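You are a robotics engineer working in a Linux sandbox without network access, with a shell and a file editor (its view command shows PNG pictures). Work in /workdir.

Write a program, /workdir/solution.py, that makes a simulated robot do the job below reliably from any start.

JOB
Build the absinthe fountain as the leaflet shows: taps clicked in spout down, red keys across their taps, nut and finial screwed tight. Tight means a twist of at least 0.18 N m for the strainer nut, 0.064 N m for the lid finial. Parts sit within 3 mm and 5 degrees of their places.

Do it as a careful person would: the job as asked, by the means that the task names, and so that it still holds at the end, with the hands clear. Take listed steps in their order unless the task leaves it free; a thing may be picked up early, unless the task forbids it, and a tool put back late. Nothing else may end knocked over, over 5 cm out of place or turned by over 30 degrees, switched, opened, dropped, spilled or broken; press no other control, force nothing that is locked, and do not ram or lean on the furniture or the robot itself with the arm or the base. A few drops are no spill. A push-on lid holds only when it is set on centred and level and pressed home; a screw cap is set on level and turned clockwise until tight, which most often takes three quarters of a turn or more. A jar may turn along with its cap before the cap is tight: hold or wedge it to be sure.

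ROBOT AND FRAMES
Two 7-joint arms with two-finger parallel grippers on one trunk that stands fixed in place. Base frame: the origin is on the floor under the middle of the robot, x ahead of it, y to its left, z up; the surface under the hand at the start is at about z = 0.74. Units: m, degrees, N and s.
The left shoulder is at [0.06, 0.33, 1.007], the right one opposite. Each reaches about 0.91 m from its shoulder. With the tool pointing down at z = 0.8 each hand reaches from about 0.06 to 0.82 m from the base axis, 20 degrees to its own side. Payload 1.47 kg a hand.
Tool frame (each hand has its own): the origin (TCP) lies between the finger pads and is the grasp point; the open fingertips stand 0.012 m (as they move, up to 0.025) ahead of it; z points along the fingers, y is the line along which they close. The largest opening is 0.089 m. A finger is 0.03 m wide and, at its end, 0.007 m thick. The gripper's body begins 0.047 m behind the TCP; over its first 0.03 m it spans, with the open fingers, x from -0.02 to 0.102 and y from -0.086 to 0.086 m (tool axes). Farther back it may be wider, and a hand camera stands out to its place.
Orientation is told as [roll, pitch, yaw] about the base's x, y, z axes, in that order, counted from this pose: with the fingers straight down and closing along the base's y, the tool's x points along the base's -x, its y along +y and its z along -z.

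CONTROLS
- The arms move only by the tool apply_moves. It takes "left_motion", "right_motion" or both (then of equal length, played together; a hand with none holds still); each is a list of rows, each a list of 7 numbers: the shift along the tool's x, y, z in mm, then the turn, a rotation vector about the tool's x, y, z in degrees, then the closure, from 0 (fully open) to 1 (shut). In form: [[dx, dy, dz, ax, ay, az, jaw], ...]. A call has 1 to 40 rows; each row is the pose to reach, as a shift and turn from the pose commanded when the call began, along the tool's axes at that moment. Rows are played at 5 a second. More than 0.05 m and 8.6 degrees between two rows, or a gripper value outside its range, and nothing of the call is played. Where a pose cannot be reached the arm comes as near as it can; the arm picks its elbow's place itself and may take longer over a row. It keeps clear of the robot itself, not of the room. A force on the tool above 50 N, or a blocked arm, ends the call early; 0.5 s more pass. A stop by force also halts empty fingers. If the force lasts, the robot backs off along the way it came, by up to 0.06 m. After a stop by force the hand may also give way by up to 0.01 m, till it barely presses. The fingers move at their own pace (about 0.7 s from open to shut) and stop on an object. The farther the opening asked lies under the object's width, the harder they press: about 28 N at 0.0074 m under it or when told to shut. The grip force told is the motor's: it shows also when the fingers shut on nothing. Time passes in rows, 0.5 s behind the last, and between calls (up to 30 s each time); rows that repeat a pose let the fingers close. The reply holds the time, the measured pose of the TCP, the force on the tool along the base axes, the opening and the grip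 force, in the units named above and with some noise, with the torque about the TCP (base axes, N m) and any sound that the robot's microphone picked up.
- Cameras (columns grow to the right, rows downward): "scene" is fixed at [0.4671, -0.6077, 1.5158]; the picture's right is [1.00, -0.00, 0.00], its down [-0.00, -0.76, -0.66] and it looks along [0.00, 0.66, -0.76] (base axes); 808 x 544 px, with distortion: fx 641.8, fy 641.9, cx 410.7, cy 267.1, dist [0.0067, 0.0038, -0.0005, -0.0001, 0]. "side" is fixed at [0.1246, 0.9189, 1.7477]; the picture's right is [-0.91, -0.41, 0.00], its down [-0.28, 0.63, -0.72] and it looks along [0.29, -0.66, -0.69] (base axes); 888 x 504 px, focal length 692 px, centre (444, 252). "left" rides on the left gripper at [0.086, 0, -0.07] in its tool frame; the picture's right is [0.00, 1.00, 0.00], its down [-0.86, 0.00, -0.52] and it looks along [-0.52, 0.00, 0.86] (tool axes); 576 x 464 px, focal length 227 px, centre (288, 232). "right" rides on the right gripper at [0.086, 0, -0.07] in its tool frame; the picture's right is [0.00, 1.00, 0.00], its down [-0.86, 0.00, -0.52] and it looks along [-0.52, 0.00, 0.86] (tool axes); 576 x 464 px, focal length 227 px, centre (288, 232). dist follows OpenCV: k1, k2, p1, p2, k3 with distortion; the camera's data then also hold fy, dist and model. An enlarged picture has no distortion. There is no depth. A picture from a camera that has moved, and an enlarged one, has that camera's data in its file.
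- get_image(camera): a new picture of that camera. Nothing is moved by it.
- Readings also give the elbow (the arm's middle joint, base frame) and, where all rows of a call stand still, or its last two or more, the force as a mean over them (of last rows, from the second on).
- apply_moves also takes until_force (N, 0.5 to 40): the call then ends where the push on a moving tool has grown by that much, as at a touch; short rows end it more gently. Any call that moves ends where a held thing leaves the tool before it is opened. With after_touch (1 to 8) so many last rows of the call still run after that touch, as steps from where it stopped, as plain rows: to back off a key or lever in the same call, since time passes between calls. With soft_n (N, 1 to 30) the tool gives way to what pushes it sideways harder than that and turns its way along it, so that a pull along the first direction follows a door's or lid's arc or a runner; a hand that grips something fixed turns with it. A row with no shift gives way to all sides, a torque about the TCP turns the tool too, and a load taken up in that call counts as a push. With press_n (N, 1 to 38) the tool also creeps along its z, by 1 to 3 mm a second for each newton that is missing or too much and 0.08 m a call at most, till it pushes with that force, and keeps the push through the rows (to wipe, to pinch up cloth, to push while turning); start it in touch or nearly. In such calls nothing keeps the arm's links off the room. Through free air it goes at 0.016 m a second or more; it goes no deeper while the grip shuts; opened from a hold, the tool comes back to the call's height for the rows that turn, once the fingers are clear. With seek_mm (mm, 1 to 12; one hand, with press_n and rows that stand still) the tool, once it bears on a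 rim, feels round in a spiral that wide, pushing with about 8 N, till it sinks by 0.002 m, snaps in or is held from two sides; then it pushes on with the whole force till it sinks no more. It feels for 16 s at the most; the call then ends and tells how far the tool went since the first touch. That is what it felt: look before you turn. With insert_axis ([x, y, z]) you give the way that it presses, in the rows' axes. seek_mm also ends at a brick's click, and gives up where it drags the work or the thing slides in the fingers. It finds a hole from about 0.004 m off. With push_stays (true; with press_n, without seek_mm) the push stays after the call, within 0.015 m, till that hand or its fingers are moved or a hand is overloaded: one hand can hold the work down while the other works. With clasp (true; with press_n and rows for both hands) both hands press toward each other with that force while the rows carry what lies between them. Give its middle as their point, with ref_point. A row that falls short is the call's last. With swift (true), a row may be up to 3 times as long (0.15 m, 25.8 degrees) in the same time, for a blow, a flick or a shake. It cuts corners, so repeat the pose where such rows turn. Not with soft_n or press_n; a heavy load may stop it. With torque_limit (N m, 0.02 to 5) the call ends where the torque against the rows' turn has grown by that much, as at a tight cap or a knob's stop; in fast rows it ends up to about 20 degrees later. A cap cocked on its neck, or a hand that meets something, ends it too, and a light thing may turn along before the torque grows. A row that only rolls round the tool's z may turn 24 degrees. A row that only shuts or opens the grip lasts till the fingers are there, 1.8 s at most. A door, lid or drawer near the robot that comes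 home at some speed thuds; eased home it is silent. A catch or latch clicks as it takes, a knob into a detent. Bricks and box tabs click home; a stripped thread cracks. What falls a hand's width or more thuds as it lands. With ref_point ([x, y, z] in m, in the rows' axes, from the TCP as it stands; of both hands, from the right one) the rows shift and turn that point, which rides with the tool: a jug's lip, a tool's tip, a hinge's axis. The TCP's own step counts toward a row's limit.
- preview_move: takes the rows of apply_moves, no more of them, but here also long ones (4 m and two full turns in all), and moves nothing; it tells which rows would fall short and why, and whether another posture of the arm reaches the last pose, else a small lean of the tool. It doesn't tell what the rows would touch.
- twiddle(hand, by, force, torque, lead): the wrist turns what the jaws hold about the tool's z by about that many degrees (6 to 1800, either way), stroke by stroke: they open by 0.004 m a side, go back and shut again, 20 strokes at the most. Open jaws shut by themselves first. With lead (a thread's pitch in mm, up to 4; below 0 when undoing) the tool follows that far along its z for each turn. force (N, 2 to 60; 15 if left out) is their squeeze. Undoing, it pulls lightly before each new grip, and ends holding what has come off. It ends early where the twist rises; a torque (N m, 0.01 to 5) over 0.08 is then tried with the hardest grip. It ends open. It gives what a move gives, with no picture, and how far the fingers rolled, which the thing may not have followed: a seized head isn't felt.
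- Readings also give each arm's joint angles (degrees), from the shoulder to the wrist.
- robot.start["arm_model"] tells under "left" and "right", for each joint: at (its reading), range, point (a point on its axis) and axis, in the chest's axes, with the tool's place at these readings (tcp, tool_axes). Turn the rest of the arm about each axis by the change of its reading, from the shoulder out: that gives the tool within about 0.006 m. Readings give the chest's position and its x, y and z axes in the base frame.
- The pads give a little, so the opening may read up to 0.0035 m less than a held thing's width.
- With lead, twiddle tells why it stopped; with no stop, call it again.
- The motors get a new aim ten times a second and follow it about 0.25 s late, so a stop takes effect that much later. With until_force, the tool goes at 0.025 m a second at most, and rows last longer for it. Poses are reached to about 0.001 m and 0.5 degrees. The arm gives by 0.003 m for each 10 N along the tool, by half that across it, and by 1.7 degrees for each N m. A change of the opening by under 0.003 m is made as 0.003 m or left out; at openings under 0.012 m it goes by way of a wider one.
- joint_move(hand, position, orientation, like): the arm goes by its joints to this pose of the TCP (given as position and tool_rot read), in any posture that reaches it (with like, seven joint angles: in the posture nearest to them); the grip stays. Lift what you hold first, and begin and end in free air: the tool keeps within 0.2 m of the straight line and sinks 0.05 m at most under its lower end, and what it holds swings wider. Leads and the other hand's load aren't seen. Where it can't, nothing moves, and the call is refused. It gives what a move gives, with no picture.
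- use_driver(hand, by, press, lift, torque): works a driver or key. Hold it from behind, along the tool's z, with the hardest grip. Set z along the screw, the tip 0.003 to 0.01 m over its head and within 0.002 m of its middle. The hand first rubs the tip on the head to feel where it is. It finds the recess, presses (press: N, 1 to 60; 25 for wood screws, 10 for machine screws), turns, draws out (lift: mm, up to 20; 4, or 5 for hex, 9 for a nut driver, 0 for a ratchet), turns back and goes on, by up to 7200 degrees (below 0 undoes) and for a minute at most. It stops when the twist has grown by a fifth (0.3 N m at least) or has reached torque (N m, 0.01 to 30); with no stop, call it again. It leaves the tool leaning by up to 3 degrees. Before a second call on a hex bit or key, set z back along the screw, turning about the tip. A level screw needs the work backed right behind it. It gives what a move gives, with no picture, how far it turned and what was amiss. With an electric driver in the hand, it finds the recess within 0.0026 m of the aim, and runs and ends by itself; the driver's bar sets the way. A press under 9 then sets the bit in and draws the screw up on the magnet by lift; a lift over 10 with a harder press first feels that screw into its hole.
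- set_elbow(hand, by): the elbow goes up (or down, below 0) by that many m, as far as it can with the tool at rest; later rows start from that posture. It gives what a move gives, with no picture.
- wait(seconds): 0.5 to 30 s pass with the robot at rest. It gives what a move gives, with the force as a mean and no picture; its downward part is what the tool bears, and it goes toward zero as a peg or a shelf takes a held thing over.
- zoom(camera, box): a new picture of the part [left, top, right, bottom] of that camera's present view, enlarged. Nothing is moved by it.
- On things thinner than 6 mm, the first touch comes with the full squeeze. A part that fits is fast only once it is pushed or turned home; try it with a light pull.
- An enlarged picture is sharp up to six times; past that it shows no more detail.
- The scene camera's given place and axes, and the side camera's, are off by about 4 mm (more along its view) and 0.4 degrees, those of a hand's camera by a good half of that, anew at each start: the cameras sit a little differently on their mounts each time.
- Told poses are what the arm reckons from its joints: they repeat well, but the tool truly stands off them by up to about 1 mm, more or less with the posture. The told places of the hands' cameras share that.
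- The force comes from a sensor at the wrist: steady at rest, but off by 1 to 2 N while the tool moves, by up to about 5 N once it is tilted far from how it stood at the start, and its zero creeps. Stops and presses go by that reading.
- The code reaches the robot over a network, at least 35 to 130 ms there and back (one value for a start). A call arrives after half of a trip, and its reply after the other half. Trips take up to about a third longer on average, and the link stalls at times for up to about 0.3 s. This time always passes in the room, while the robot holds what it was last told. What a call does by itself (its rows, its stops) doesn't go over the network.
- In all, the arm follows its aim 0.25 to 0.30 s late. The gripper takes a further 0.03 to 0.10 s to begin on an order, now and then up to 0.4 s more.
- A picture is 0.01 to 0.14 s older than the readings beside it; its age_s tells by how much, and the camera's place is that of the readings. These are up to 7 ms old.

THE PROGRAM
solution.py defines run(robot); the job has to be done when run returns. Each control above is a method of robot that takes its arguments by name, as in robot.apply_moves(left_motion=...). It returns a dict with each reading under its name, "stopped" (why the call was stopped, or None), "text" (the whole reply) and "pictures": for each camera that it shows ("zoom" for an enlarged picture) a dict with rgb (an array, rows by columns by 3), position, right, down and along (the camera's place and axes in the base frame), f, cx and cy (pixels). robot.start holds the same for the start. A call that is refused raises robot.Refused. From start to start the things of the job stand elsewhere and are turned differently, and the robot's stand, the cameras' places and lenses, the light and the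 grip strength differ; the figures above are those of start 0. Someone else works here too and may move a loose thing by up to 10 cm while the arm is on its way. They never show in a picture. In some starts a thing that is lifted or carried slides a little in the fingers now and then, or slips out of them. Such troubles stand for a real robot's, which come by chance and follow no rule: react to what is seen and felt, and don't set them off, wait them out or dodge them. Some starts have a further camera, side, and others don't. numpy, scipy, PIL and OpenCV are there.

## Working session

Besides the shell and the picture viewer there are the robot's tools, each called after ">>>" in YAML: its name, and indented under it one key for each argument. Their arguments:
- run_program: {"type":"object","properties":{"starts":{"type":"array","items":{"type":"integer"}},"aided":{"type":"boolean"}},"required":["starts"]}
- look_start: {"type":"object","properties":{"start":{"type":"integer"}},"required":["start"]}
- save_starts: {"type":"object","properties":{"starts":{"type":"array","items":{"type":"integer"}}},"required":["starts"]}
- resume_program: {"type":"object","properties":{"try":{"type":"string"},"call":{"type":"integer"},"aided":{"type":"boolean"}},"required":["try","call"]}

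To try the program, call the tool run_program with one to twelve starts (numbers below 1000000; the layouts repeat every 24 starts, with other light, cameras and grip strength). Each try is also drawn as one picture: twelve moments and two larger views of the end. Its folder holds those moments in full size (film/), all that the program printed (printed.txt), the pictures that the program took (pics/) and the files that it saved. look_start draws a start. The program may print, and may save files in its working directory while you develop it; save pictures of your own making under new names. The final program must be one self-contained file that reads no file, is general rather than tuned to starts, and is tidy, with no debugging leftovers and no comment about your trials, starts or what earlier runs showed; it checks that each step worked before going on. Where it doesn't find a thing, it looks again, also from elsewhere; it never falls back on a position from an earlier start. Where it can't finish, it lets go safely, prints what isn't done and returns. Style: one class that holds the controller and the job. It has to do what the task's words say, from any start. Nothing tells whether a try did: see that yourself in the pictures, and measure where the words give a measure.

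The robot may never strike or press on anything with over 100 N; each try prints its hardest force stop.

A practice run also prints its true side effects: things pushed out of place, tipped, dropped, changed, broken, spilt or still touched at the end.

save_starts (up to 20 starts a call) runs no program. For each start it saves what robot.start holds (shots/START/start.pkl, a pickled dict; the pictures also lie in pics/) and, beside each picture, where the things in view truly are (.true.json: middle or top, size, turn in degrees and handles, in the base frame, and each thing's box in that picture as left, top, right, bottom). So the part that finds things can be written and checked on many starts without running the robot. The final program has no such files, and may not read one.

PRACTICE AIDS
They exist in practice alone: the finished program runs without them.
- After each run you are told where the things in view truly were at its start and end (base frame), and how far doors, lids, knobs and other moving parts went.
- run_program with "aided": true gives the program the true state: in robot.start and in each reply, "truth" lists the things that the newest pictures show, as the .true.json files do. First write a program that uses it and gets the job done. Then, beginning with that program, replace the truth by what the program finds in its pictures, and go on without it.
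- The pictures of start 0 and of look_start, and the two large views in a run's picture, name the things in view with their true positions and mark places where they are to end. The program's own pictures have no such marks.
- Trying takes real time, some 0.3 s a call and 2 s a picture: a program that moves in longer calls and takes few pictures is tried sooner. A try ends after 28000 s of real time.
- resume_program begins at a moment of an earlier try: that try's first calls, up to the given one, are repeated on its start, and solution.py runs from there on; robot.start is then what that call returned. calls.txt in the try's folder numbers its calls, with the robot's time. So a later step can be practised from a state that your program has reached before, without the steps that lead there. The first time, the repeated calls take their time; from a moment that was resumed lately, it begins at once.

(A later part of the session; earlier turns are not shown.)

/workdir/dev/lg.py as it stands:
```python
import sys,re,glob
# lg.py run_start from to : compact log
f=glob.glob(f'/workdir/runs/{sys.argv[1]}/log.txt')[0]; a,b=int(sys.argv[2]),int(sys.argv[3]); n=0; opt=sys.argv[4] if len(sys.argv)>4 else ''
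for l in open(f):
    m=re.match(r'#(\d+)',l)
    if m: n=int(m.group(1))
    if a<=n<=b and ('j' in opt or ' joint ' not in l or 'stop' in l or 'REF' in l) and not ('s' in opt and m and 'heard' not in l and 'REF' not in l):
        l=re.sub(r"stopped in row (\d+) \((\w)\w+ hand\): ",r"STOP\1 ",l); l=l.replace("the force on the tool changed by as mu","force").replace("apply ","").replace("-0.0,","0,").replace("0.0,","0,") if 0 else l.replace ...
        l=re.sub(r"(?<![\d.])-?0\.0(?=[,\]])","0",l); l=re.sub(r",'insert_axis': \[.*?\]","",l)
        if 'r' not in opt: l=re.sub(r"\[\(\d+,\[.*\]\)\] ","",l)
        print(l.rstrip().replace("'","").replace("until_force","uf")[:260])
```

```bash
cd /workdir; cat src/e_planning.py; cat dev/build.py dev/wrap.py dev/x_watch.py; cat tmp/th.py
```

```text
# ---------------------------------------------------------------- planning: room, grips and routes

AMPLE = 15 * MM
BACK_OFF = 60.0
LIFT = [shift(z=45)]


def room_for(solids, world):
    """How far the solids stay from the world's points, up to an ample distance."""
    centres, radii = solids["frame"][:, :3, 3], np.linalg.norm(half_sizes(solids), axis=1) + AMPLE
    close = world.query(centres, distance_upper_bound=radii.max())[0] < radii
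    if not close.any():
        return AMPLE
    near = np.unique(np.concatenate(world.query_ball_point(centres[close], radii[close], return_sorted=False)))
    return min(AMPLE, distance(solids[close], world.data[near]).min())


def room(hand, joints, solids, world):
    """How far an arm, with these solids on its tool, stays from the world and the table."""
    tool, elbow, wrist = forward(hand, joints)
    centres, radii = arm_balls(tool, elbow, wrist)
    solids = moved(tool, solids)
    gaps = np.minimum(world.query(centres, distance_upper_bound=0.12)[0], centres[:, 2] - TABLE) - radii
    return min(gaps.min(), lowest(solids).min() - TABLE, room_for(solids, world))


def crowding(gap):
    """The cost of having little room."""
    return np.inf if gap < MM else 2 * (1 - gap / AMPLE) ** 2 + 2 * MM / gap


def cheapest(bounds, evaluate, tries=np.inf):
    """The cheapest of some options; evaluate(i) gives option i or None, and costs no less than bounds[i]."""
    best = None
    for count, i in enumerate(np.argsort(bounds)):
        if count >= tries or not bounds[i] < (best.cost if best else np.inf):
            break
        option = evaluate(i)
        if option and option.cost < (best.cost if best else np.inf):
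            best = option
    return best


def struck(points, leaning, offsets, low, high, margin):
    """For each offset (aside, past) of the pads in a leaning frame, whether they meet points that lie low to high mm to a side."""
    x, y, z = apply(np.linalg.inv(leaning), points).T / MM
    near = (np.abs(y) > low) & (np.abs(y) < high) & (z > -40) & (z < 20) & (np.abs(x) < 32)
    return ((np.abs(x[near] - offsets[:, :1]) < 16 + margin) & (z[near] < offsets[:, 1:] + margin)).any(1)


@lru_cache(None)
def grip_choices(kind, awkward=False):
    """For each pinch and lean of the hand, the grips that the kind's own shape allows, best first."""
    choices, pinches = [], AWKWARD_PINCHES.get(kind, []) if awkward else PINCHES[kind]
    for (frame, width, depth), lean in product(pinches, np.arange(-180, 180, 5 if kind == "tap" else 10)):
        leaning = frame @ pose(rotation=DOWN) @ turn(1, lean)
        offsets = np.array(list(product(np.arange(-13, 13.1), np.arange(2, depth + 0.1))))
        if kind != "bowl":
            offsets = offsets[~struck(SKINS[kind], leaning, offsets, width / 2 + 1, width / 2 + 8, 0.4)]
        aside, past = offsets.T
        costs = 4 / np.minimum(15 - np.abs(aside), past) + np.abs(aside) / 20 + (depth - past) / 20
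        order = np.argsort(costs)
        tools = leaning @ shift(aside, 0, past - fingertip(width))
        choices.append(Record(leaning=leaning, width=width, offsets=offsets[order], tools=tools[order],
                              grips=[Record(tool=tools[i], width=width, spare=14, cost=costs[i]) for i in order]))
    return [choice for choice in choices if choice.grips]


def grips(kind, places, supports, awkward=False):
    """The best grip for each pinch and lean with which the pads clear the table and the supports at all the places."""
    best = []
    for choice in grip_choices(kind, awkward):
        tools = np.array(places)[:, None] @ choice.tools
        tips = tools[..., 2, :] @ shift([-16, -16, 16, 16], np.array([-1, 1, -1, 1]) * (choice.width / 2 + 14), fingertip(choice.width))[:, :, 3].T
        usable = ((tips.min(-1) > TABLE + 1.3 * MM) & (tools[..., 2, 2] < 0)).all(0)
        for place in places if usable.any() else ():
            usable &= ~struck(supports, place @ choice.leaning, choice.offsets, choice.width / 2 - 1.5, choice.width / 2 + 15, 1.5)
        if usable.any():
            best.append(choice.grips[usable.argmax()])
    return best


def above_base(grip):
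    """The grip moved up a screwed part so far that the pads can't close on what lies under it."""
    x, _, z = apply(np.linalg.inv(grip.tool), np.arange(-10, 3)[:, None] * MM * Z).T / MM
    overlap = np.sum((np.abs(x) < 16) & (z < fingertip(grip.width)))
    return Record(**{**vars(grip), "tool": shift(z=overlap) @ grip.tool})


def opening_for(grip):
    return min(round(grip.width) + grip.spare, FULL_OPENING)


def spout_slack(grip):
    """How far open pads can swing about the stem without touching the spout between them (degrees)."""
    return np.degrees((opening_for(grip) - grip.width) / SPOUT_REACH)


def stances(hand, chosen, places, leads, world):
    """For each grip that can be used at one of the places, the cheapest way to stand so, by the grip's id.

    The hand must be able to back off along its fingers, and to carry the thing along the leads (moves in the room).
    """
    tools = places[None] @ np.array([grip.tool for grip in chosen]).reshape(-1, 1, 4, 4)
    g, p = np.nonzero(tools[..., 2, 2] < -0.1)
    if not len(g):
        return {}
    ways = np.stack([tools[g, p], tools[g, p] @ shift(z=-25), tools[g, p] @ shift(z=-BACK_OFF)]
                    + [lead @ tools[g, p] for lead in leads], 1)
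    strain, joints = follow(hand, ways)
    strain += 0.7 * (1 + ways[:, 0, 2, 2])

    def evaluate(i):
        solids = gripper(opening_for(chosen[g[i]]))
        gaps = []
        for q in joints[i]:
            gaps.append(room(hand, q, solids, world))
            if gaps[-1] < MM:
                return None
        body = room(hand, joints[i, 0], solids[12:], world)
        return Record(cost=strain[i] + crowding(min(gaps)) / 3 + crowding(body - 3 * MM) + crowding(gaps[2] - 4 * MM),
                      hand=hand, grip=chosen[g[i]], index=p[i], joints=joints[i], tool=ways[i, 0])

    found = [cheapest(np.where(g == k, strain, np.inf), evaluate, 8) for k in np.unique(g)]
    return {(hand, id(stance.grip)): stance for stance in found if stance}


def swept(stance):
    """Points on the arm in each posture of a stance."""
    return [arm_skin(stance.hand, joints, opening_for(stance.grip)) for joints in stance.joints]


def pairs(picks, puts):
    """The plans that use the same hand and grip at both ends."""
    return [Record(pick=pick, put=puts[key], cost=pick.grip.cost + pick.cost + puts[key].cost)
            for key, pick in picks.items() if key in puts]


def grips_of(found):
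    """The different grips that these stances use."""
    return list({id(stance.grip): stance.grip for stance in found}.values())


def easiest(found):
    """The stance with the least cost, counting that of its grip; None if there is none."""
    return min(found, key=lambda stance: stance.cost + stance.grip.cost, default=None)


def arc(hand, joints, centre, solids, world):
    """The widest swing of a tool about the vertical through the centre, up to 120 degrees: its angles and postures."""
    tool = forward(hand, joints)[0]
    postures, strains = {0: joints}, {0: 0.0}
    for sense in (1, -1):
        angles, before = sense * np.arange(10, 121, 10), joints
        for a, strain, options in zip(angles, *inverse(hand, about(centre, angles) @ tool)):
            jump = np.abs(options - before).max(1)
            spare = np.minimum(options * mirror(hand) - JOINT_LOW, JOINT_HIGH - options * mirror(hand)).min(1)
            costs = np.where((jump < 30) & (spare > 10), strain + jump / 30, np.inf)
            before = options[costs.argmin()]
            if costs.min() == np.inf or room(hand, before, solids, world) < 3 * MM:
                break
            postures[a], strains[a] = before, strain[costs.argmin()]
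    while len(postures) > 13:
        del postures[max((min(postures), max(postures)), key=strains.get)]
    return Record(first=max(postures), last=min(postures), postures=list(postures.values()))


def between_hands(giver, taker):
    """How far two hands that grip the same thing stay apart while either comes in or backs off."""
    gaps = []
    for (tool, grip), (other, its_grip) in ((giver, taker), (taker, giver)):
        standing = cKDTree(apply(other, hand_skin(round(its_grip.width))))
        gaps += [room_for(moved(tool @ shift(z=-back), gripper(opening_for(grip))), standing) for back in (0, 20, 40)]
    return min(gaps)


def meet(giver, taker, places, worlds):
    """The easiest of the places for a thing to pass between two hands, each given as (hand, tool on the thing, grip)."""
    backs = shift(z=[0, -25, -BACK_OFF])
    found = [follow(hand, (places @ tool)[:, None] @ backs) for hand, tool, _ in (giver, taker)]
    strain = found[0][0] + found[1][0]

    def evaluate(i):
        sides = [Record(hand=hand, grip=grip, joints=joints[i]) for (hand, _, grip), (_, joints) in zip((giver, taker), found)]
        gaps = []
        for side, other in (sides, sides[::-1]):
            facing = cKDTree(np.vstack(swept(other)))
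            for q in side.joints:
                centres, radii = arm_balls(*forward(side.hand, q))
                gaps += [room(side.hand, q, gripper(opening_for(side.grip)), worlds[side.hand]), (facing.query(centres)[0] - radii).min()]
        return Record(cost=strain[i], give=sides[0], accept=sides[1]) if min(gaps) > 0.9 * AMPLE else None

    return cheapest(strain, evaluate, 15)


def route(hand, start, goal, solids, world, random, spread):
    """Postures to pass through from one posture to another, sought so many degrees round the straight way; None if there are none."""
    ends = forward(hand, np.array([start, goal]))[0]
    spare = np.array([room(hand, q, solids, world) for q in (start, goal)])

    def free(joints):
        away = np.linalg.norm(forward(hand, joints)[0][:3, 3] - ends[:, :3, 3], axis=1)
        return room(hand, joints, solids, world) > min(AMPLE, (spare + 0.1 * away).min()) - 2 * MM

    def passable(a, b):
        count = int(np.abs(b - a) @ (1, 1, 0.7, 0.7, 0.4, 0.4, 0.2) / 1.5) + 1
        return all(free(a + (b - a) * t) for t in random.permutation(spaced(count, 1)))

    if not spread and passable(start, goal):
        return [goal]
    blends = start + (goal - start) * np.clip(random.uniform(-0.4, 1.4, (120, 1)), 0, 1) + random.normal(size=(120, 7)) * spread
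    tools = forward(hand, blends)[0]
    inward = unit((SHOULDER[hand] - tools[:, :3, 3]) * (1, 1, 0))
    steps = Z + inward * random.uniform(-0.3, 1, (120, 1)) + random.normal(size=(120, 3)) * 0.4
    strain, joints = inverse(hand, pose(steps * random.uniform(0.02, 0.18, (120, 1))) @ tools)
    strain += np.abs(joints - blends[:, None]).sum(-1) / 30
    nodes = [joints[i, k] for i, k in enumerate(strain.argmin(1)) if strain[i, k] < np.inf]
    nodes = np.array([start, goal] + list(filter(free, nodes)))
    lengths = np.linalg.norm((nodes[:, None] - nodes) * (2, 2, 1.5, 1.5, 1, 1, 0.5), axis=-1) + 20
    lengths[0, 1] = lengths[1, 0] = 0
    checked = set()
    for _ in range(300):
        before = dijkstra(lengths, indices=0, return_predecessors=True)[1]
        if before[1] < 0:
            break
        path = [1]
        while path[0] != 0:
            path.insert(0, before[path[0]])
        for a, b in zip(path, path[1:]):
            if (a, b) not in checked and not passable(nodes[a], nodes[b]):
                lengths[a, b] = lengths[b, a] = 0
                break
            checked.add((a, b))
        else:
            return list(nodes[path[1:]])
    return None
"""build.py [final] [until=kind] [state=runs/.../sNNNN_kind.pkl] [main=dev/file.py]"""
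import sys,glob,zlib,base64
o=dict(a.split('=') if '=' in a else (a,1) for a in sys.argv[1:])
s=''.join(open(f).read() for f in sorted(glob.glob('/workdir/src/*.py')))
if 'final' not in o:
    s+=open('/workdir/dev/wrap.py').read()
    if 'until' in o: s+=f"UNTIL={o['until']!r}\n"
    if 'doubt' in o: s+=f"STOP_DOUBT={o['doubt']}\n"
    if 'state' in o: s+=f"STATE={base64.b64encode(zlib.compress(open(glob.glob(o['state'])[0],'rb').read())).decode()!r}\n"
    if 'main' in o: s+=open(o['main']).read()
compile(s,'solution.py','exec'); open('/workdir/solution.py','w').write(s); print(len(s),'bytes',s.count('\n'),'lines')


# ================= development wrapper
import pickle, base64, time, zlib, traceback, re
LOG = open("log.txt", "w")
class Proxy:
    def __init__(s, robot, n=0):
        s._r, s.n, s.Refused = robot, n, robot.Refused
        s.start = robot.start
    def __getattr__(s, name):
        f = getattr(s._r, name)
        def call(**kw):
            s.n += 1
            try: L = f(**kw)
            except s.Refused as e:
                log(f"#{s.n} {name} REFUSED {e} {kw.get('hand')} {np.round(kw.get('position', 0), 3)} {np.round(kw.get('like', 0))} | {getattr(s, 'q', '')}"); raise
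            s.q = [L.get(h + "_joint angles") for h in HANDS]
            if name not in ("zoom", "wait"):
                hs = [h for h in HANDS if h + "_motion" in kw or kw.get("hand") == h]
                t = " | ".join(f"{h[0]} p={np.round(np.array(L[h+'_position'])*1000,1).tolist()} r={L[h+'_tool_rot']} F={L[h+'_ft_force']} M={L[h+'_moment']} w={L[h+'_grip_width']*1000:.1f}" for h in hs)
                rows = [kw[h + "_motion"] for h in hs if h + "_motion" in kw]
                ex = {k: v for k, v in kw.items() if k not in ("left_motion", "right_motion", "hand", "position", "orientation", "like")}
                log(f"#{s.n} {L['clock']} {name[:5]} {[(len(r), np.round(r[-1],1).tolist()) for r in rows] or ''} {ex or ''} {t} {(L['stopped'] or '')[:70]} {' '.join(re.findall('heard.*', L['text']))}".replace(", ", ","))
            return L
        return call
def log(t): LOG.write(t + "\n"); LOG.flush()
def overlay(view, bodies):
    im = (255 * (view.rgb / 255.) ** (1 / 1.3)).astype(np.uint8).copy()
    for k, b in enumerate(bodies):
        p, _ = edges(moved(b.pose, b.solids), view.eye, max(0.5 * MM, 5 * np.linalg.norm(b.pose[:3, 3] - view.eye) / view.f))
        p = p[((p - view.eye) @ view.camera[:3, 2] > 0.01)]
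        p = p[~hidden(view.blockers, view.eye, p, 0.3 * MM)]
        for u, w in project(view, p) + 0.5:
            if 0 <= u < im.shape[1] - 1 and 0 <= w < im.shape[0] - 1: im[int(w):int(w) + 2, int(u):int(u) + 2] = [(0, 255, 0), (0, 200, 255), (255, 0, 255)][k % 3]
    return im
_make_view = make_view
def make_view(picture, camera, blockers):
    v = _make_view(picture, camera, blockers); v.rgb = picture["rgb"]; v.lens = {k: picture[k] for k in ("f", "cx", "cy")}; return v
_route = route
def route(hand, start, goal, solids, world, random, spread):
    t = time.process_time(); w = _route(hand, start, goal, solids, world, random, spread)
    if w is None or spread:
        log(f"   route {hand} spread {spread} {w and len(w)} {time.process_time()-t:.0f}s")
        if w is None and spread == 0: pickle.dump((hand, start, goal, solids, world.data.astype(np.float32)), open(f"route{int(time.time()-T0)}.pkl", "wb"))
    return w
class Dev(FountainBuilder):
    k = 0
    def measure(self, views, things, bodies):
        before = [b.pose.copy() for b in bodies]
        import copy; b0 = copy.deepcopy(bodies)
        super().measure(views, things, bodies)
        self.k += 1; name = f"m{self.robot.n:04d}_{self.k % 100:02d}_{things[0].kind}"
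        ims = [overlay(v, bodies) for v in views]; H = max(i.shape[0] for i in ims)
        cv2.imwrite(name + ".jpg", np.hstack([np.pad(i, ((0, H - i.shape[0]), (0, 0), (0, 0))) for i in ims])[..., ::-1])
        pickle.dump(([dict(rgb=cv2.imencode(".jpg", v.rgb, [1, 97])[1], lens=v.lens, camera=v.camera, blockers=v.blockers, hands=v.hands) for v in views], b0), open(name + ".pkl", "wb"))
        log(f"   {name} " + " ".join(f"q={b.quality:.2f}/{b.seen} d={np.round((apply(b.pose,b.pivot)-apply(p,b.pivot))/MM,1).tolist()} r={np.round(Rotation.from_matrix(b.pose[:3,:3]@p[:3,:3].T).as_rotvec(degrees=True),1).tolist()}" for b, p in zip(bodies, before)).replace(", ", ","))
    def report(self, text):
        if isinstance(text, Exception) and not isinstance(text, Setback): log("SETBACK CRASH " + traceback.format_exc())
        super().report(text); log(f"== #{self.robot.n} {self.reading['clock']:.0f}s {'SETBACK ' * isinstance(text, Setback)}{text}")
    def twist(self, hand, thing):
        t = super().twist(hand, thing)
        if self.jaws[hand] == 0 and thing.kind != 'foot': log(f"   twist {t:.3f} from {thing.turned:.0f}")
        return t
    def inspect(self, thing, stance=None):
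        r = super().inspect(thing, stance); d, a = difference(place_of(thing.seat) @ SYMMETRY[thing.kind][thing.index], thing.pose)
        log(f"   inspect {thing.kind} {np.round(d/MM,1)} {np.round(a,1)}"); return r
    def survey(self):
        super().survey(); log("   survey " + " ".join(f"{t.kind}({t.pose[0,3]*1000:.0f},{t.pose[1,3]*1000:.0f},{angle(t.pose[:3,2],Z):.0f};{t.score:.2f})" for t in self.things if not t.built or t.kind == "foot"))
    def plan_turning(self, thing):
        s = super().plan_turning(thing); log(f"== turning {s.hand} lean {angle(s.tool[:3,2],-Z):.0f} arc {s.arc.first}..{s.arc.last} cost {s.cost:.1f}"); return s
    def take(self, plan):
        f = lambda s: f"{s.hand} lean {angle(s.tool[:3,2],-Z):.0f} cost {s.cost:.1f}" if hasattr(s, "tool") else "held"
        log(f"== take {plan.thing.kind} at {np.round(plan.thing.pose[:3,3],3)} w={plan.pick.grip.width} {f(plan.pick)} -> {f(plan.put)} {'STOPOVER' * hasattr(plan, 'place')}{'RELAY' * hasattr(plan, 'meeting')}")
        return super().take(plan)
    def step(self, kind):
        state = {k: v for k, v in self.__dict__.items() if k not in ("robot", "reading")}
        state["lenses"] = {h: dict(l, rgb=np.zeros(l["rgb"].shape[:2] + (0,))) for h, l in self.lenses.items()}
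        pickle.dump((self.robot.n, state), open(f"s{self.robot.n:04d}_{kind}.pkl", "wb"))
        log(f"== step {kind} at call {self.robot.n} clock {self.reading['clock']} real {time.time()-T0:.0f} cpu {time.process_time():.0f}")
        if kind == UNTIL or (self.doubt >= STOP_DOUBT): raise KeyboardInterrupt
        super().step(kind)
UNTIL = None; STOP_DOUBT = 9; STATE = None; T0 = time.time()
def main(b): b.build(); b.stand_clear()
def run(robot):
    if STATE:
        n, state = pickle.loads(zlib.decompress(base64.b64decode(STATE)))
        b = Dev.__new__(Dev); b.__dict__.update(state); b.robot = Proxy(robot, n); b.reading = robot.start
    else: b = Dev(Proxy(robot))
    try: main(b)
    except KeyboardInterrupt: pass
    except Exception: t = traceback.format_exc(); log(t); print(t[-150:])
    print(f"calls {b.robot.n} real {time.time()-T0:.0f} cpu {time.process_time():.0f}")
def yaws(b):
    T = b.robot._r.get_image(camera="scene")["truth"]; T = T.get("things", []) if isinstance(T, dict) else T
    d = {}
    for t in T:
        n = t["name"].split()[-1]; m = t.get("centre") or t.get("top")
        if n in ("key", "hub", "nut", "bowl", "foot", "sleeve", "lid", "finial") and m[2] > 0.8 and np.linalg.norm((np.array(m) - b.foot.pose[:3, 3])[:2]) < 0.09:
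            if n == "key": n += str(int(round(heading(np.array(m) - b.foot.pose[:3, 3]) / 90)) % 4)
            d[n] = (t["yaw"], m)
    return d
def show(b, tag):
    d = yaws(b); h = d.get("hub", (np.nan, [0, 0]))
    log(f"X #{b.robot.n} {tag} hub {h[0]} {h[1][:2]} keys {[round((d['key%d' % k][0] - h[0] + 45) % 90 - 45) if 'key%d' % k in d and h[0] == h[0] else None for k in range(4)]} | " + " ".join(f"{n} {d[n][0]:.0f}" for n in ("foot", "sleeve", "bowl", "nut", "lid", "finial") if n in d))
def hook(name, before=False):
    f = getattr(Dev, name)
    def g(self, *a, **k):
        on = sum(t.built for t in self.all("key")) > 0
        if on and before: show(self, "pre-" + name)
        r = f(self, *a, **k)
        if on: show(self, name)
        return r
    setattr(Dev, name, g)
for n in ("feed", "turn_tight", "square_hub"): hook(n, True)
for n in ("approve", "start_thread", "set_right"): hook(n)
def main(b):
    b.build()
    b.stand_clear(); show(b, "end")
import re,glob,sys,numpy as np
for f in sorted(glob.glob('runs/05[2678]*/log.txt')+glob.glob('runs/06[1-9]*/log.txt')):
    L=open(f).read().split('\n'); kind=None; o=[]
    for i,l in enumerate(L):
        m=re.match(r'== take (\w+)',l)
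        if m: kind=m[1]; 
        if "press_n" in l and "press_n" not in L[i-1] and l.startswith('#') and kind in('nut','finial'):
            j=[k for k in range(i-1,i-25,-1) if L[k].startswith('#') and ' apply ' in L[k]]
            a=[k for k in j if 'until_force' in L[k]]; n=0
            while j[n+1] in a or 'until_force' in L[j[n+2]] and j[n+2]>i-8 and not any(x.startswith('   m') for x in L[j[n+2]:j[n+1]]): n+=1
            P=lambda s,key='p':np.array(eval(re.search(key+r'=(\[.*?\])',s)[1]))
            pre,st=L[j[n+1]],L[j[0]]; pr=[x for x in L[i:i+4] if 'press_n' in x][0]
            o.append(f"{kind[:3]} n{n} d={np.round(P(st)-P(pre),1)} F={np.round(P(st,'F')-P(pre,'F'),1)} then F={np.round(P(pr,'F')-P(pre,'F'),1)}")
    keys=[re.search(r', ([\d.]+) deg',l)[1] for l in L if re.match(r'== #.*the key (sits|is off)',l)]
    t=[i for i,l in enumerate(L) if 'the finial sits' in l]
    late=[re.search(r', ([\d.]+) deg',l)[1] for l in L[t[0]:] if re.match(r'== #.*the key (sits|is off)',l)][:6] if t else ''
    print(f[5:-8],' | '.join(o).replace('[ ','[').replace('  ',' '),' '.join(late))
```

```bash
cd /workdir; cp -r src bak/src_063; python3 tmp/th.py 2>&1 | tail -50; python3 dev/lg.py 061_start18 1036 1075 | cut -c1-220
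```

```text
052_start0 nut n0 d=[1.8 1.3 -6.1] F=[3.9 2.8 0.6] then F=[5.1 3.8 4. ] | fin n0 d=[0.6 -1. -7.3] F=[-0.1 0.3 1.3] then F=[-0.6 0.2 3.5] | fin n1 d=[24.5 44.4 -42.6] F=[-0.3 -0.3 0.4] then F=[0.1 -0.7 7.2] 6.2 0.5 1.6 5.4 0.8 3.8
052_start2 nut n0 d=[-0.1 1.6 -6.5] F=[2.6 1.9 0.6] then F=[0.7 1.8 5.9] | fin n0 d=[-0.1 -0.8 -10.2] F=[0.1 -0.1 1.4] then F=[0. -0.3 4.9] | fin n1 d=[27.2 44. -42.3] F=[-0.5 -0.1 0.7] then F=[-1.5 -1.6 10.3] 0.6 1.9 2.6 2.9
052_start3 nut n0 d=[0.7 1.2 -7.6] F=[2.3 1.9 0. ] then F=[1.1 1.7 5.1] | fin n0 d=[0.4 0.5 -7.4] F=[-0.1 0.4 1.1] then F=[-1.2 0.3 5.5] | fin n1 d=[26.3 -47.5 -43.9] F=[-0.6 0.  0.9] then F=[-2.2 1.8 8.5] 3.0 2.3 1.7 1.8
052_start5 nut n0 d=[0.3 -0.8 -8.4] F=[0.3 0.1 0.9] then F=[-1.1 -0.6 4.7] | fin n0 d=[ 0.  -0.1 -11.4] F=[0.5 0. 1.7] then F=[-0.7 1.4 7.2] | fin n1 d=[25. -44.5 -42.4] F=[-0.2 0.3 0.4] then F=[-1.3 1.5 10. ] 3.6 1.6 1.8 2.7 1.8
056_start10 nut n0 d=[1.8 -0.3 -9.2] F=[3.9 -2.5 -0.5] then F=[2. -1.2 4.7] | fin n0 d=[ 0.3 -0.6 -13.7] F=[0.6 -0.7 1.3] then F=[-0.2 0.  5.1] | fin n1 d=[26.5 -44.3 -42.5] F=[-0.1 -0.1 0.3] then F=[-0.9 0.8 9.1] 0.2 0.2 0.0 0.7
056_start11 nut n0 d=[0.5 0. -8.8] F=[0.4 -0.3 1.3] then F=[1.5 -0.5 6.1] | fin n0 d=[-0.3  0.6 -11.4] F=[0. 0. 1.2] then F=[-0.6 -0.1 3.7] | fin n1 d=[13.5 -48.5 -43.5] F=[-0.1 0.1 0.6] then F=[-1.8 0.5 9.4] 18.0 2.2 0.3 2.8 2.6
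056_start12 nut n0 d=[0.3 0.8 -8.3] F=[0. 0.9 1.1] then F=[-2.5 1.6 3.9] | fin n0 d=[-0.6  0.7 -13.4] F=[-0.3 0.  1. ] then F=[-0.5 -0.5 3.2] | fin n1 d=[25.4 43.6 -43.3] F=[-0.1 -0.1 0.6] then F=[-0.9 -1.6 7.9] 12.6 0.3 8.2 3.4 1.1 12.8
056_start9 nut n0 d=[0.5 0.8 -9.4] F=[0.1 0.2 0.7] then F=[2.3 2. 4.4] | fin n0 d=[ 0.1 -0.2 -11.6] F=[-0.1 -0.3 0.9] then F=[-0.2 0.  0.5] | fin n1 d=[24.8 -44.3 -43.5] F=[-0.4 0.  0.8] then F=[-0.7 0.2 3.9] 1.5 0.3 1.0 0.5
057_start13 nut n0 d=[ 0.8  0.4 -10. ] F=[2.4 -0.1 0.6] then F=[2.1 1. 4.8] | fin n0 d=[0. -0.2 -6.6] F=[-0.2 -0.1 1.3] then F=[-1.  0.2 5.1] | fin n1 d=[24.4 -45.1 -42.2] F=[-0.2 0.1 0.3] then F=[-0.6 1.1 11.2] 0.2 3.0 2.0 2.0 1.1 1.3
057_start28 nut n0 d=[-0.5 -0.9 -10. ] F=[-0.2 -0.5 1.2] then F=[-2. -1.2 3.5] | fin n0 d=[-0.2  0.9 -11.7] F=[0.2 0.3 1.5] then F=[-0.7 -0.2 3.9] | fin n1 d=[26.4 43.2 -42.9] F=[0.1 -0.1 0.5] then F=[-0.6 -1.1 8.2] 0.9 0.3 0.5 0.2 1.5 0.3
057_start30 nut n0 d=[0.4 0.4 -8.1] F=[0.4 -0.5 1.1] then F=[-0.3 -0.2 4.1] | fin n0 d=[-0.3 -0.1 -7.9] F=[0.3 0.2 0.9] then F=[-0.5 -0.3 4. ] | fin n1 d=[12.4 49.4 -43.6] F=[0.1 -0.2 0.3] then F=[-1.3 -0.6 7.4] 1.2 0.4 0.1 0.2 2.9 1.3
057_start31 nut n0 d=[-0.3 0.3 -8.6] F=[-0.7 0.  0.8] then F=[-4.4 1.2 4.8] | fin n0 d=[0. -0.6 -9.9] F=[0.1 0. 1. ] then F=[-0.9 -0.6 5.8] | fin n1 d=[24.5 43.3 -41.9] F=[0.1 0.1 -0.1] then F=[-1.8 -2.  8.6] 0.3 0.7 0.2 0.6 0.6 0.2
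057_start36 nut n0 d=[1.2 1.3 -5.7] F=[2.7 2.3 -0.8] then F=[2. 2.1 2.6] | fin n0 d=[-0.1  0.1 -12.7] F=[0.3 -0.2 0.8] then F=[0.1 -0.4 3.1] | fin n1 d=[26. -44. -42.8] F=[-0.3 0.2 0.7] then F=[-0.7 1.2 8.9] 0.9 0.4 0.9 0.4 0.7 0.4
058_start26 nut n0 d=[1.  1.5 -9.4] F=[2.7 1.4 0.7] then F=[2.8 1.2 3.9] | fin n0 d=[ 0.  0.1 -11.4] F=[0. 0. 1.9] then F=[0. -0.3 3.7] | fin n1 d=[26.1 -43. -42.5] F=[-0.8 -0.1 0.4] then F=[-1.7 0.6 7. ] 1.7 1.2 2.3 0.3 12.1 11.5
058_start35 nut n0 d=[ 1.1 -1.6 -10. ] F=[2.2 -2.  0.2] then F=[1.6 -2.1 3.2] | fin n0 d=[ 0.4 -0.4 -11.6] F=[0.5 -0.1 0.8] then F=[-0.6 -0.7 5.1] | fin n1 d=[13.6 -48.8 -42.6] F=[-0.1 0.  0.7] then F=[-1.7 0.6 8.1] | fin n1 d=[-6.  74.6 -46.1] F=[-1.9 0.6 1. ] then F=[-2.1 3.  3. ] | fin n1 d=[-11.3 82.9 -64.9] F=[-3.8 4.6 2.7] then F=[-2.3 5.5 3.9] | fin n1 d=[-9.8 81.9 -76. ] F=[0.4 2.4 -1.5] then F=[-0.1 3.9 -0.7] | fin n1 d=[-15.8 82. -88.4] F=[-1.4 4.  2.1] then F=[-4.3 6.5 5.7] | fin n1 d=[-13.8  83.7 -102.6] F=[-1.5 2.5 -0.6] then F=[-1.8 3.9 0.5] | fin n1 d=[-11.  80.6 -117.7] F=[-0.4 0.3 -1.3] then F=[-0.7 -1.  0.2] | fin n1 d=[-10.3  80.3 -117. ] F=[-1.5 2.2 -2.9] then F=[-0.9 -0.5 -0.8] | fin n1 d=[-10.4  79.8 -125.1] F=[-1.7 1.7 -3. ] then F=[-2.5 -1.  7.8] | fin n1 d=[-12.6  79.2 -127.2] F=[-1.7 0.7 -0.7] then F=[-1.4 -0.4 0.9] | fin n1 d=[-11.6  79. -126. ] F=[-2.5 3. -1.8] then F=[-0.8 -0.1 -0.8] | fin n1 d=[-15.  79.5 -126. ] F=[-2.9 2.1 -1. ] then F=[-1.9 -0.8 1.3] | fin n1 d=[15.1 -48.7 -43.6] F=[-0.5 0.  0.4] then F=[-1.8 1.6 7.6] 3.7 0.4 0.6 0.2 24.8 1.4
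058_start37 nut n0 d=[0.5 0.4 -9. ] F=[1.3 -1.1 -0.3] then F=[1.6 -0.7 4.8] | fin n0 d=[0.6 -0.6 -8.8] F=[0.1 0.3 0.9] then F=[-0.6 0.2 3.9] | fin n1 d=[24.9 -45.9 -41.8] F=[-0.4 0.4 0.2] then F=[-2.3 3.3 9. ] | fin n1 d=[23. -44.4 -41.4] F=[-0.2 0.3 0.4] then F=[-2.1 2.1 10.2] 8.8 0.5 3.3 0.3 20.8 8.1
058_start54 nut n0 d=[0.6 0.4 -8.4] F=[-0.1 -0.2 1.5] then F=[-1.6 -0.9 5.7] | fin n0 d=[-0.2  0.3 -10.6] F=[-0.2 0.  1.4] then F=[-1.2 0.  6.1] | fin n1 d=[12.1 49. -44. ] F=[-0.2 -0.3 0.6] then F=[0.1 -0.1 9.5] 1.0 2.2 0.5 0.3 2.2 29.8
058_start60 nut n0 d=[-0.1 0.6 -9.7] F=[0.6 -0.1 1.2] then F=[-0.2 -0.3 4.3] | fin n0 d=[ 0.3  0. -11.4] F=[0.3 0.1 1.4] then F=[-0.2 -0.2 3.4] | fin n1 d=[25.3 -45.2 -43.8] F=[-0.1 0.2 0.6] then F=[-1.2 0.7 7.2] 1.1 0.5 1.2 1.8 6.4 6.5
061_start14  
061_start15 nut n0 d=[0.7 -0.4 -7.9] F=[0.5 -0.3 1. ] then F=[-0.9 0.5 4.2] | fin n0 d=[-0.7  1.3 -11.4] F=[0.4 0. 1. ] then F=[0.2 0.2 0.8] 1.6 0.4 0.2 0.3
061_start16 nut n0 d=[0.4 -1.3 -9.3] F=[1. -1.1 0.3] then F=[1.3 -2.5 3.5] | fin n0 d=[-0.2  0.6 -13.6] F=[-0.2 0.4 0.1] then F=[0.5 0.9 2.8] 7.0 0.8 2.2 0.7 1.9
061_start17 nut n0 d=[0.2 1.3 -6.8] F=[1.7 2.1 1.1] then F=[0.9 2.4 4.4] | fin n0 d=[-0.1 0.1 -8.8] F=[0.1 0.4 0.6] then F=[-0.1 -0.5 5. ] 1.1 0.5 0.3 0.4
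061_start18 nut n0 d=[ 2.  -0.5 -11.8] F=[3.6 -1.7 -2.6] then F=[1. -0.8 4.6] | fin n0 d=[0.2 0. -6.4] F=[-0.3 0.3 1.3] then F=[-1. -0.5 4.7] 9.1 0.4 5.7 1.0 7.2 7.2
061_start19  
#1036 1853.0 {uf: 6} l p=[490.4,124.6,1009.1] r=[42.9,43.4,114.3] F=[0.7,1.5,0.8] M=[-0.04,0,0.01] w=39.9
#1037 1854.2  l p=[490.5,124.6,1009.1] r=[42.8,43.4,114.3] F=[1.0,2.0,0.6] M=[-0.15,-0.02,-0.02] w=26.1
#1038 1855.4  r p=[466.4,80.3,977.4] r=[57.0,-53.6,31.1] F=[-1.3,-0.8,0.3] M=[0.02,-0.06,-0.2] w=36.0
#1039 1857.6  r p=[469.2,23.9,997.1] r=[56.9,-53.6,31.1] F=[-1.2,-0.6,0.2] M=[0.03,-0.06,-0.19] w=36.0
== take nut at [0.456 0.088 0.958] w=25.6 held -> left lean 20 cost 1.0
#1046 1873.5 {uf: 4} l p=[617.5,93.2,1011.4] r=[0.2,19.9,150.1] F=[0,0.7,-0.2] M=[-0.09,0.03,-0.05] w=26.1
#1051 1882.7  r p=[634.1,3.0,1011.4] r=[-37.7,3.7,167.8] F=[-0.2,-0.6,0.4] M=[0.06,-0.01,-0.01] w=88.8
   m1058_80_nut q=0.58/474 d=[-1.2,0,0.1] r=[0,0,0.6] q=0.70/329 d=[-0.5,0.5,-2.3] r=[0.4,0.6,0.4]
#1059 1893.8  l p=[615.9,92.7,1012.5] r=[0.1,20.6,150.1] F=[0.9,0.9,-0.2] M=[-0.12,0.16,-0.09] w=26.1
#1060 1895.8 {uf: 4} l p=[617.9,92.2,1000.7] r=[0.1,20.9,150.1] F=[4.5,-0.8,-2.8] M=[-0.19,-0.11,-0.07] w=26.1 STOP7 forcech heard: thud
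#1063 1902.2 {press_n: 4} l p=[617.9,92.2,1000.7] r=[0.1,20.9,150.1] F=[1.9,0.1,4.4] M=[-0.07,0.13,-0.06] w=26.1
#1064 1903.8 {press_n: 4} l p=[619.1,93.3,1000.7] r=[0,21.1,120.2] F=[2.3,0.2,3.2] M=[-0.35,0.06,-0.02] w=26.1
#1065 1905.0 {uf: 4} l p=[619.0,93.4,1000.7] r=[0,21.1,120.2] F=[4.7,-0.7,-0.1] M=[-0.18,0.08,-0.06] w=26.1 STOP3 forcech
#1066 1906.3 {uf: 4} l p=[619.1,93.4,1000.8] r=[0,20.8,120.3] F=[4.4,-0.3,-0.3] M=[-0.16,0.13,-0.06] w=26.1 STOP4 forcech
#1067 1908.0  l p=[619.2,93.4,1000.7] r=[0.1,20.8,120.3] F=[0.2,1.0,0.2] M=[-0.13,0.05,-0.05] w=40.5
#1068 1911.0  l p=[607.2,112.5,1055.9] r=[0.1,20.8,120.3] F=[0.3,0.8,0.9] M=[-0.07,0.07,-0.05] w=40.5
== step nut at call 1068 clock 1911.0 real 2773 cpu 597
== turning left lean 0 arc 60..-60 cost 4.2
#1072 1921.7  l p=[359.9,480.0,1120.1] r=[0,10.2,-160.2] F=[0,0.9,0.3] M=[-0.14,0.03,-0.04] w=50.4
```

```bash
cd /workdir; ls runs/061_start18/ | grep -E "10[0-6][0-9]"; cat dev/sh.py; python3 dev/sh.py 1800 1 runs/061_start18/m1058_80_nut.jpg runs/061_start16/m*_nut.jpg 2>&1 | tail -2; grep -n "" runs/061_start18/calls.txt | sed -n 1040,1062p | cut -c1-150; cat src/d_vision.py
```

```text
m1006_76_foot.jpg
m1006_76_foot.pkl
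m1015_77_nut.jpg
m1015_77_nut.pkl
m1015_78_nut.jpg
m1015_78_nut.pkl
m1032_79_nut.jpg
m1032_79_nut.pkl
m1058_80_nut.jpg
m1058_80_nut.pkl
s1006_nut.pkl
s1068_nut.pkl
import sys,glob,cv2,numpy as np
# sh.py width cols files...
W=int(sys.argv[1]); cols=int(sys.argv[2]); fs=[f for a in sys.argv[3:] for f in sorted(glob.glob(a))]
o=[]
for f in fs:
    i=cv2.imread(f); i=cv2.resize(i,(W,int(i.shape[0]*W/i.shape[1])),interpolation=cv2.INTER_AREA)
    cv2.putText(i,f.split('/')[-2][:3]+'/'+f.split('/')[-2][9:]+' '+f.split('/')[-1][:-4],(3,14),0,0.5,(0,255,255),1); o.append(i)
H=max(i.shape[0] for i in o); o=[np.pad(i,((0,H-i.shape[0]),(0,0),(0,0))) for i in o]
while len(o)%cols: o.append(np.zeros_like(o[0]))
cv2.imwrite('/workdir/tmp/s.png',np.vstack([np.hstack(o[i:i+cols]) for i in range(0,len(o),cols)]))
1040:1040 1859.4 s joint_move
1041:1041 1860.8 s joint_move
1042:1042 1862.4 s joint_move
1043:1043 1864.2 s joint_move
1044:1044 1867.3 s joint_move
1045:1045 1869.1 s joint_move
1046:1046 1873.5 s apply_moves
1047:1047 1874.6 s wait
1048:1048 1874.6 s zoom
1049:1049 1879.9 s joint_move
1050:1050 1881.3 s joint_move
1051:1051 1882.7 s apply_moves
1052:1052 1883.8 s wait
1053:1053 1883.8 s zoom
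1054:1054 1887.0 s joint_move
1055:1055 1888.8 s joint_move
1056:1056 1890.7 s joint_move
1057:1057 1891.7 s wait
1058:1058 1891.8 s zoom
1059:1059 1893.8 s apply_moves
1060:1060 1895.8 s apply_moves
1061:1061 1898.6 s joint_move
1062:1062 1900.5 s joint_move


# ---------------------------------------------------------------- fitting solids to pictures

def make_view(picture, camera, blockers):
    """A picture as log-chroma and log-brightness, with its camera's pose and what stands in the way."""
    r, g, b = np.moveaxis(np.log(cv2.GaussianBlur(picture["rgb"].astype(np.float32), (0, 0), 0.8) + 10), -1, 0)
    return Record(colours=np.dstack([r - g, b - g, (r + g + b) / 5]), camera=camera, eye=camera[:3, 3], f=picture["f"],
                  centre=np.array([picture["cx"], picture["cy"]]) - 0.5, blockers=blockers)


def project(view, points):
    p = (points - view.eye) @ view.camera[:3, :3]
    return (p[..., :2] / np.maximum(p[..., 2:], 1e-3) * view.f + view.centre).astype(np.float32)


def sample(image, pixels):
    """The image's values at these pixels, zero outside of it."""
    values = ndimage.map_coordinates
    if image.ndim == 2:
        return values(image, [pixels[..., 1], pixels[..., 0]], order=1, output=np.float32)
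    return np.stack([sample(image[..., i], pixels) for i in range(image.shape[2])], -1)


def in_picture(view, points, border=3):
    pixels = project(view, points)
    return ((pixels > border) & (pixels < np.array(view.colours.shape[1::-1]) - 1 - border)).all(-1)


def trace(view, solids, blockers, reach):
    """The strongest picture edges within reach of each visible point on the solids' edges."""
    pixel = np.linalg.norm(solids["frame"][:, :3, 3].mean(0) - view.eye) / view.f
    points, tangents = edges(solids, view.eye, max(8 * pixel, MM) if pixel < 0.4 * MM else 3 * pixel)
    normals = np.cross(unit(points - view.eye), tangents)
    keep = in_picture(view, points) & (np.linalg.norm(normals, axis=1) > 0.25)
    keep[keep] = ~hidden(blockers, view.eye, points[keep], 0.3 * MM)
    points, tangents, normals = points[keep], tangents[keep], unit(normals[keep])
    n = int(reach / pixel) + 6
    across = points[:, None] + normals[:, None] * (np.arange(-n, n + 1) * pixel)[:, None]
    colours = sum(sample(view.colours, project(view, across + tangents[:, None] * k * pixel)) for k in (-2, 0, 2)) / 3
    change = np.linalg.norm(colours[:, 2:] - colours[:, :-2], axis=-1)
    left, middle, right = change[:, :-2], change[:, 1:-1], change[:, 2:]
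    height = (change - ndimage.grey_opening(change, (1, 9)))[:, 1:-1]
    height *= (middle >= left) & (middle > right) & in_picture(view, across[:, 2:-2], 5)
    place = np.arange(2 - n, n - 1) + (right - left) / (2 * np.maximum(2 * middle - left - right, 1e-6))
    best = np.argsort(-height, axis=1)[:, :5]
    height = np.take_along_axis(height, best, 1)
    return Record(points=points, normals=normals, pixel=pixel, offsets=np.take_along_axis(place, best, 1) * pixel,
                  strengths=height ** 2 / (height ** 2 + 0.04 ** 2))


def agreement(found, shifts, blur):
    """How well each picture edge agrees with model edges that are shifted along their normals."""
    return found.strengths * np.exp(-0.5 * ((shifts[..., None] - found.offsets) / np.hypot(blur, found.pixel)) ** 2)


def leverage(found, body):
    """How far each edge point moves along its normal for each of the body's free motions."""
    arm = found.points - apply(body.pose, body.pivot)
    return np.hstack([found.normals, np.cross(arm, found.normals)]) @ body.freedom


def nudge(body, amounts):
    motion, pivot = body.freedom @ amounts, apply(body.pose, body.pivot)
    body.pose = pose(pivot + motion[:3], Rotation.from_rotvec(motion[3:]).as_matrix()) @ pose(-pivot) @ body.pose
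    body.moved = body.moved + amounts


def make_body(solids, at, shifts, turns, axes=np.eye(3), pivot=None):
    """Solids to be fitted; shifts (mm) and turns (degrees) tell how unsure the pose is along and about the axes."""
    freedom = np.kron(np.eye(2), axes) * np.r_[np.ones(3) * shifts * MM, np.radians(np.ones(3) * turns)]
    pivot = solids["frame"][:, :3, 3].mean(0) if pivot is None else pivot
    return Record(solids=solids, pose=at, freedom=freedom, pivot=pivot, moved=np.zeros(6), quality=0.0, seen=0)


def best_guess(traces, levers, blurs, guesses, random):
    """The amounts of the free motions that put most edge points on picture edges, found by improving on the guesses."""
    count = sum(map(len, levers))
    for blur in blurs:
        scores = -0.004 * count * (guesses ** 2).sum(1)
        for found, lever in zip(traces, levers):
            every = len(lever) // 150 + 1
            few = Record(offsets=found.offsets[::every], strengths=found.strengths[::every], pixel=found.pixel)
            scores += every * agreement(few, guesses @ lever[::every].T, blur).max(-1).sum(-1)
        elite = guesses[np.argsort(-scores)[:20]]
        jitter = np.minimum(0.4, 0.6 * blur / np.sqrt(sum((lever ** 2).sum(0) for lever in levers) / (count + 1) + 1e-12))
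        guesses = np.vstack([elite, np.repeat(elite, 20, 0) + random.normal(size=(400, len(jitter))) * jitter])
    return elite[0]


def fit(views, bodies, slack=0.8 * MM):
    """Moves the bodies onto the edges in the views. Each view but the first may itself be off by the slack."""
    def look(body, reach):
        others = [moved(b.pose, opaque(b.solids)) for b in bodies if b is not body]
        return [trace(view, moved(pose(drift) @ body.pose, body.solids),
                      join(view.blockers, *[moved(pose(drift), other) for other in others]), reach)
                for view, drift in zip(views, drifts)]

    def place(body, spread, coarse, fine):
        radius = np.linalg.norm(surface(body.solids, 10 * MM) - body.pivot, axis=1).max()
        reach = 2.5 * spread * np.hypot(np.abs(body.freedom[:3]).max(), 0.7 * radius * np.abs(body.freedom[3:]).max())
        traces = look(body, np.clip(reach, 3 * MM, 25 * MM))
        nudge(body, best_guess(traces, [leverage(found, body) for found in traces], np.geomspace(max(reach / 8, coarse), fine, 5),
                               random.normal(size=(1200, 6)) * 1.2 * spread, random))

    drifts = np.zeros((len(views), 3))
    random = np.random.default_rng(0)
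    for body in bodies:
        place(body, 1, max(slack, 0.3 * MM), max(slack / 2, 0.3 * MM))
    if slack and len(views) > 1:
        for j, traces in enumerate(zip(*[look(body, 3 * slack) for body in bodies])):
            drifts[j] = slack * best_guess(traces, [found.normals * slack for found in traces], np.geomspace(slack / 2, 0.3 * MM, 3),
                                           random.normal(size=(600, 3)), random)
        for body in bodies:
            body.pose = pose(drifts[0]) @ body.pose
        drifts -= drifts[0].copy()
        for body in bodies:
            place(body, 0.4, 0.6 * MM, 0.3 * MM)

    size = 6 * len(bodies)
    for blurs in ((1.0, 0.7, 0.5), (0.5, 0.3, 0.2), (0.2, 0.2)):
        rows = []
        for i, body in enumerate(bodies):
            for j, found in enumerate(look(body, 2.5 * blurs[0] * MM)):
                lever = np.zeros((len(found.points), size + drifts.size))
                lever[:, 6 * i:6 * i + 6] = leverage(found, body)
                lever[:, size + 3 * j:size + 3 * j + 3] = found.normals * slack * (j > 0)
                rows.append((body, found, lever))
        before = np.r_[np.concatenate([body.moved for body in bodies]), drifts.ravel() / (slack + 1e-12)]
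        step = np.zeros(len(before))
        for blur in blurs:
            normal, pull = np.eye(len(step)), -before
            for _, found, lever in rows:
                match = agreement(found, lever @ step, blur * MM)
                target = np.take_along_axis(found.offsets, match.argmax(1)[:, None], 1)[:, 0]
                weighted = lever.T * match.max(1) / (0.4 * MM + 2 * found.pixel) ** 2
                normal, pull = normal + weighted @ lever, pull + weighted @ target
            step = np.linalg.solve(normal, pull)
        for i, body in enumerate(bodies):
            nudge(body, step[6 * i:6 * i + 6])
        drifts += step[size:].reshape(-1, 3) * slack
    for body in bodies:
        match = np.concatenate([agreement(found, lever @ step, 0.3 * MM).max(1) for b, found, lever in rows if b is body])
        body.quality, body.seen = match.sum() / (len(match) + 5), len(match)
    return drifts


def turned_key(view, at):
    """A standing key's pose, turned so that its wing is as wide as the red patch in every direction; None if no turn fits."""
    red = view.colours @ (1, 0.7, 0) > 0.3
    patches = cv2.findContours(red.astype(np.uint8), cv2.RETR_EXTERNAL, cv2.CHAIN_APPROX_NONE)[0]
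    if not patches:
        return None
    centre = project(view, apply(at, WING_CORE.mean(0))).tolist()
    patch = max(patches, key=lambda outline: cv2.pointPolygonTest(outline, centre, True))
    ways, poses = rot(2, np.arange(0, 180, 2))[:, :2, 0].T, at @ turn(2, np.arange(-90, 90, 0.25))
    cores = project(view, np.array([apply(turned, WING_CORE) for turned in poses]))
    rims = (np.ptp(patch[:, 0] @ ways, axis=0) - np.ptp(cores @ ways, axis=1)) / 2 * np.linalg.norm(view.eye - at[:3, 3]) / view.f
    best = np.abs(rims - np.median(rims, 1)[:, None]).mean(1).argmin()
    fits = np.abs(rims[best] - WING_RIM).mean() < MM and cv2.pointPolygonTest(patch, centre, True) > -0.02 * view.f
    return poses[best] if fits else None
```

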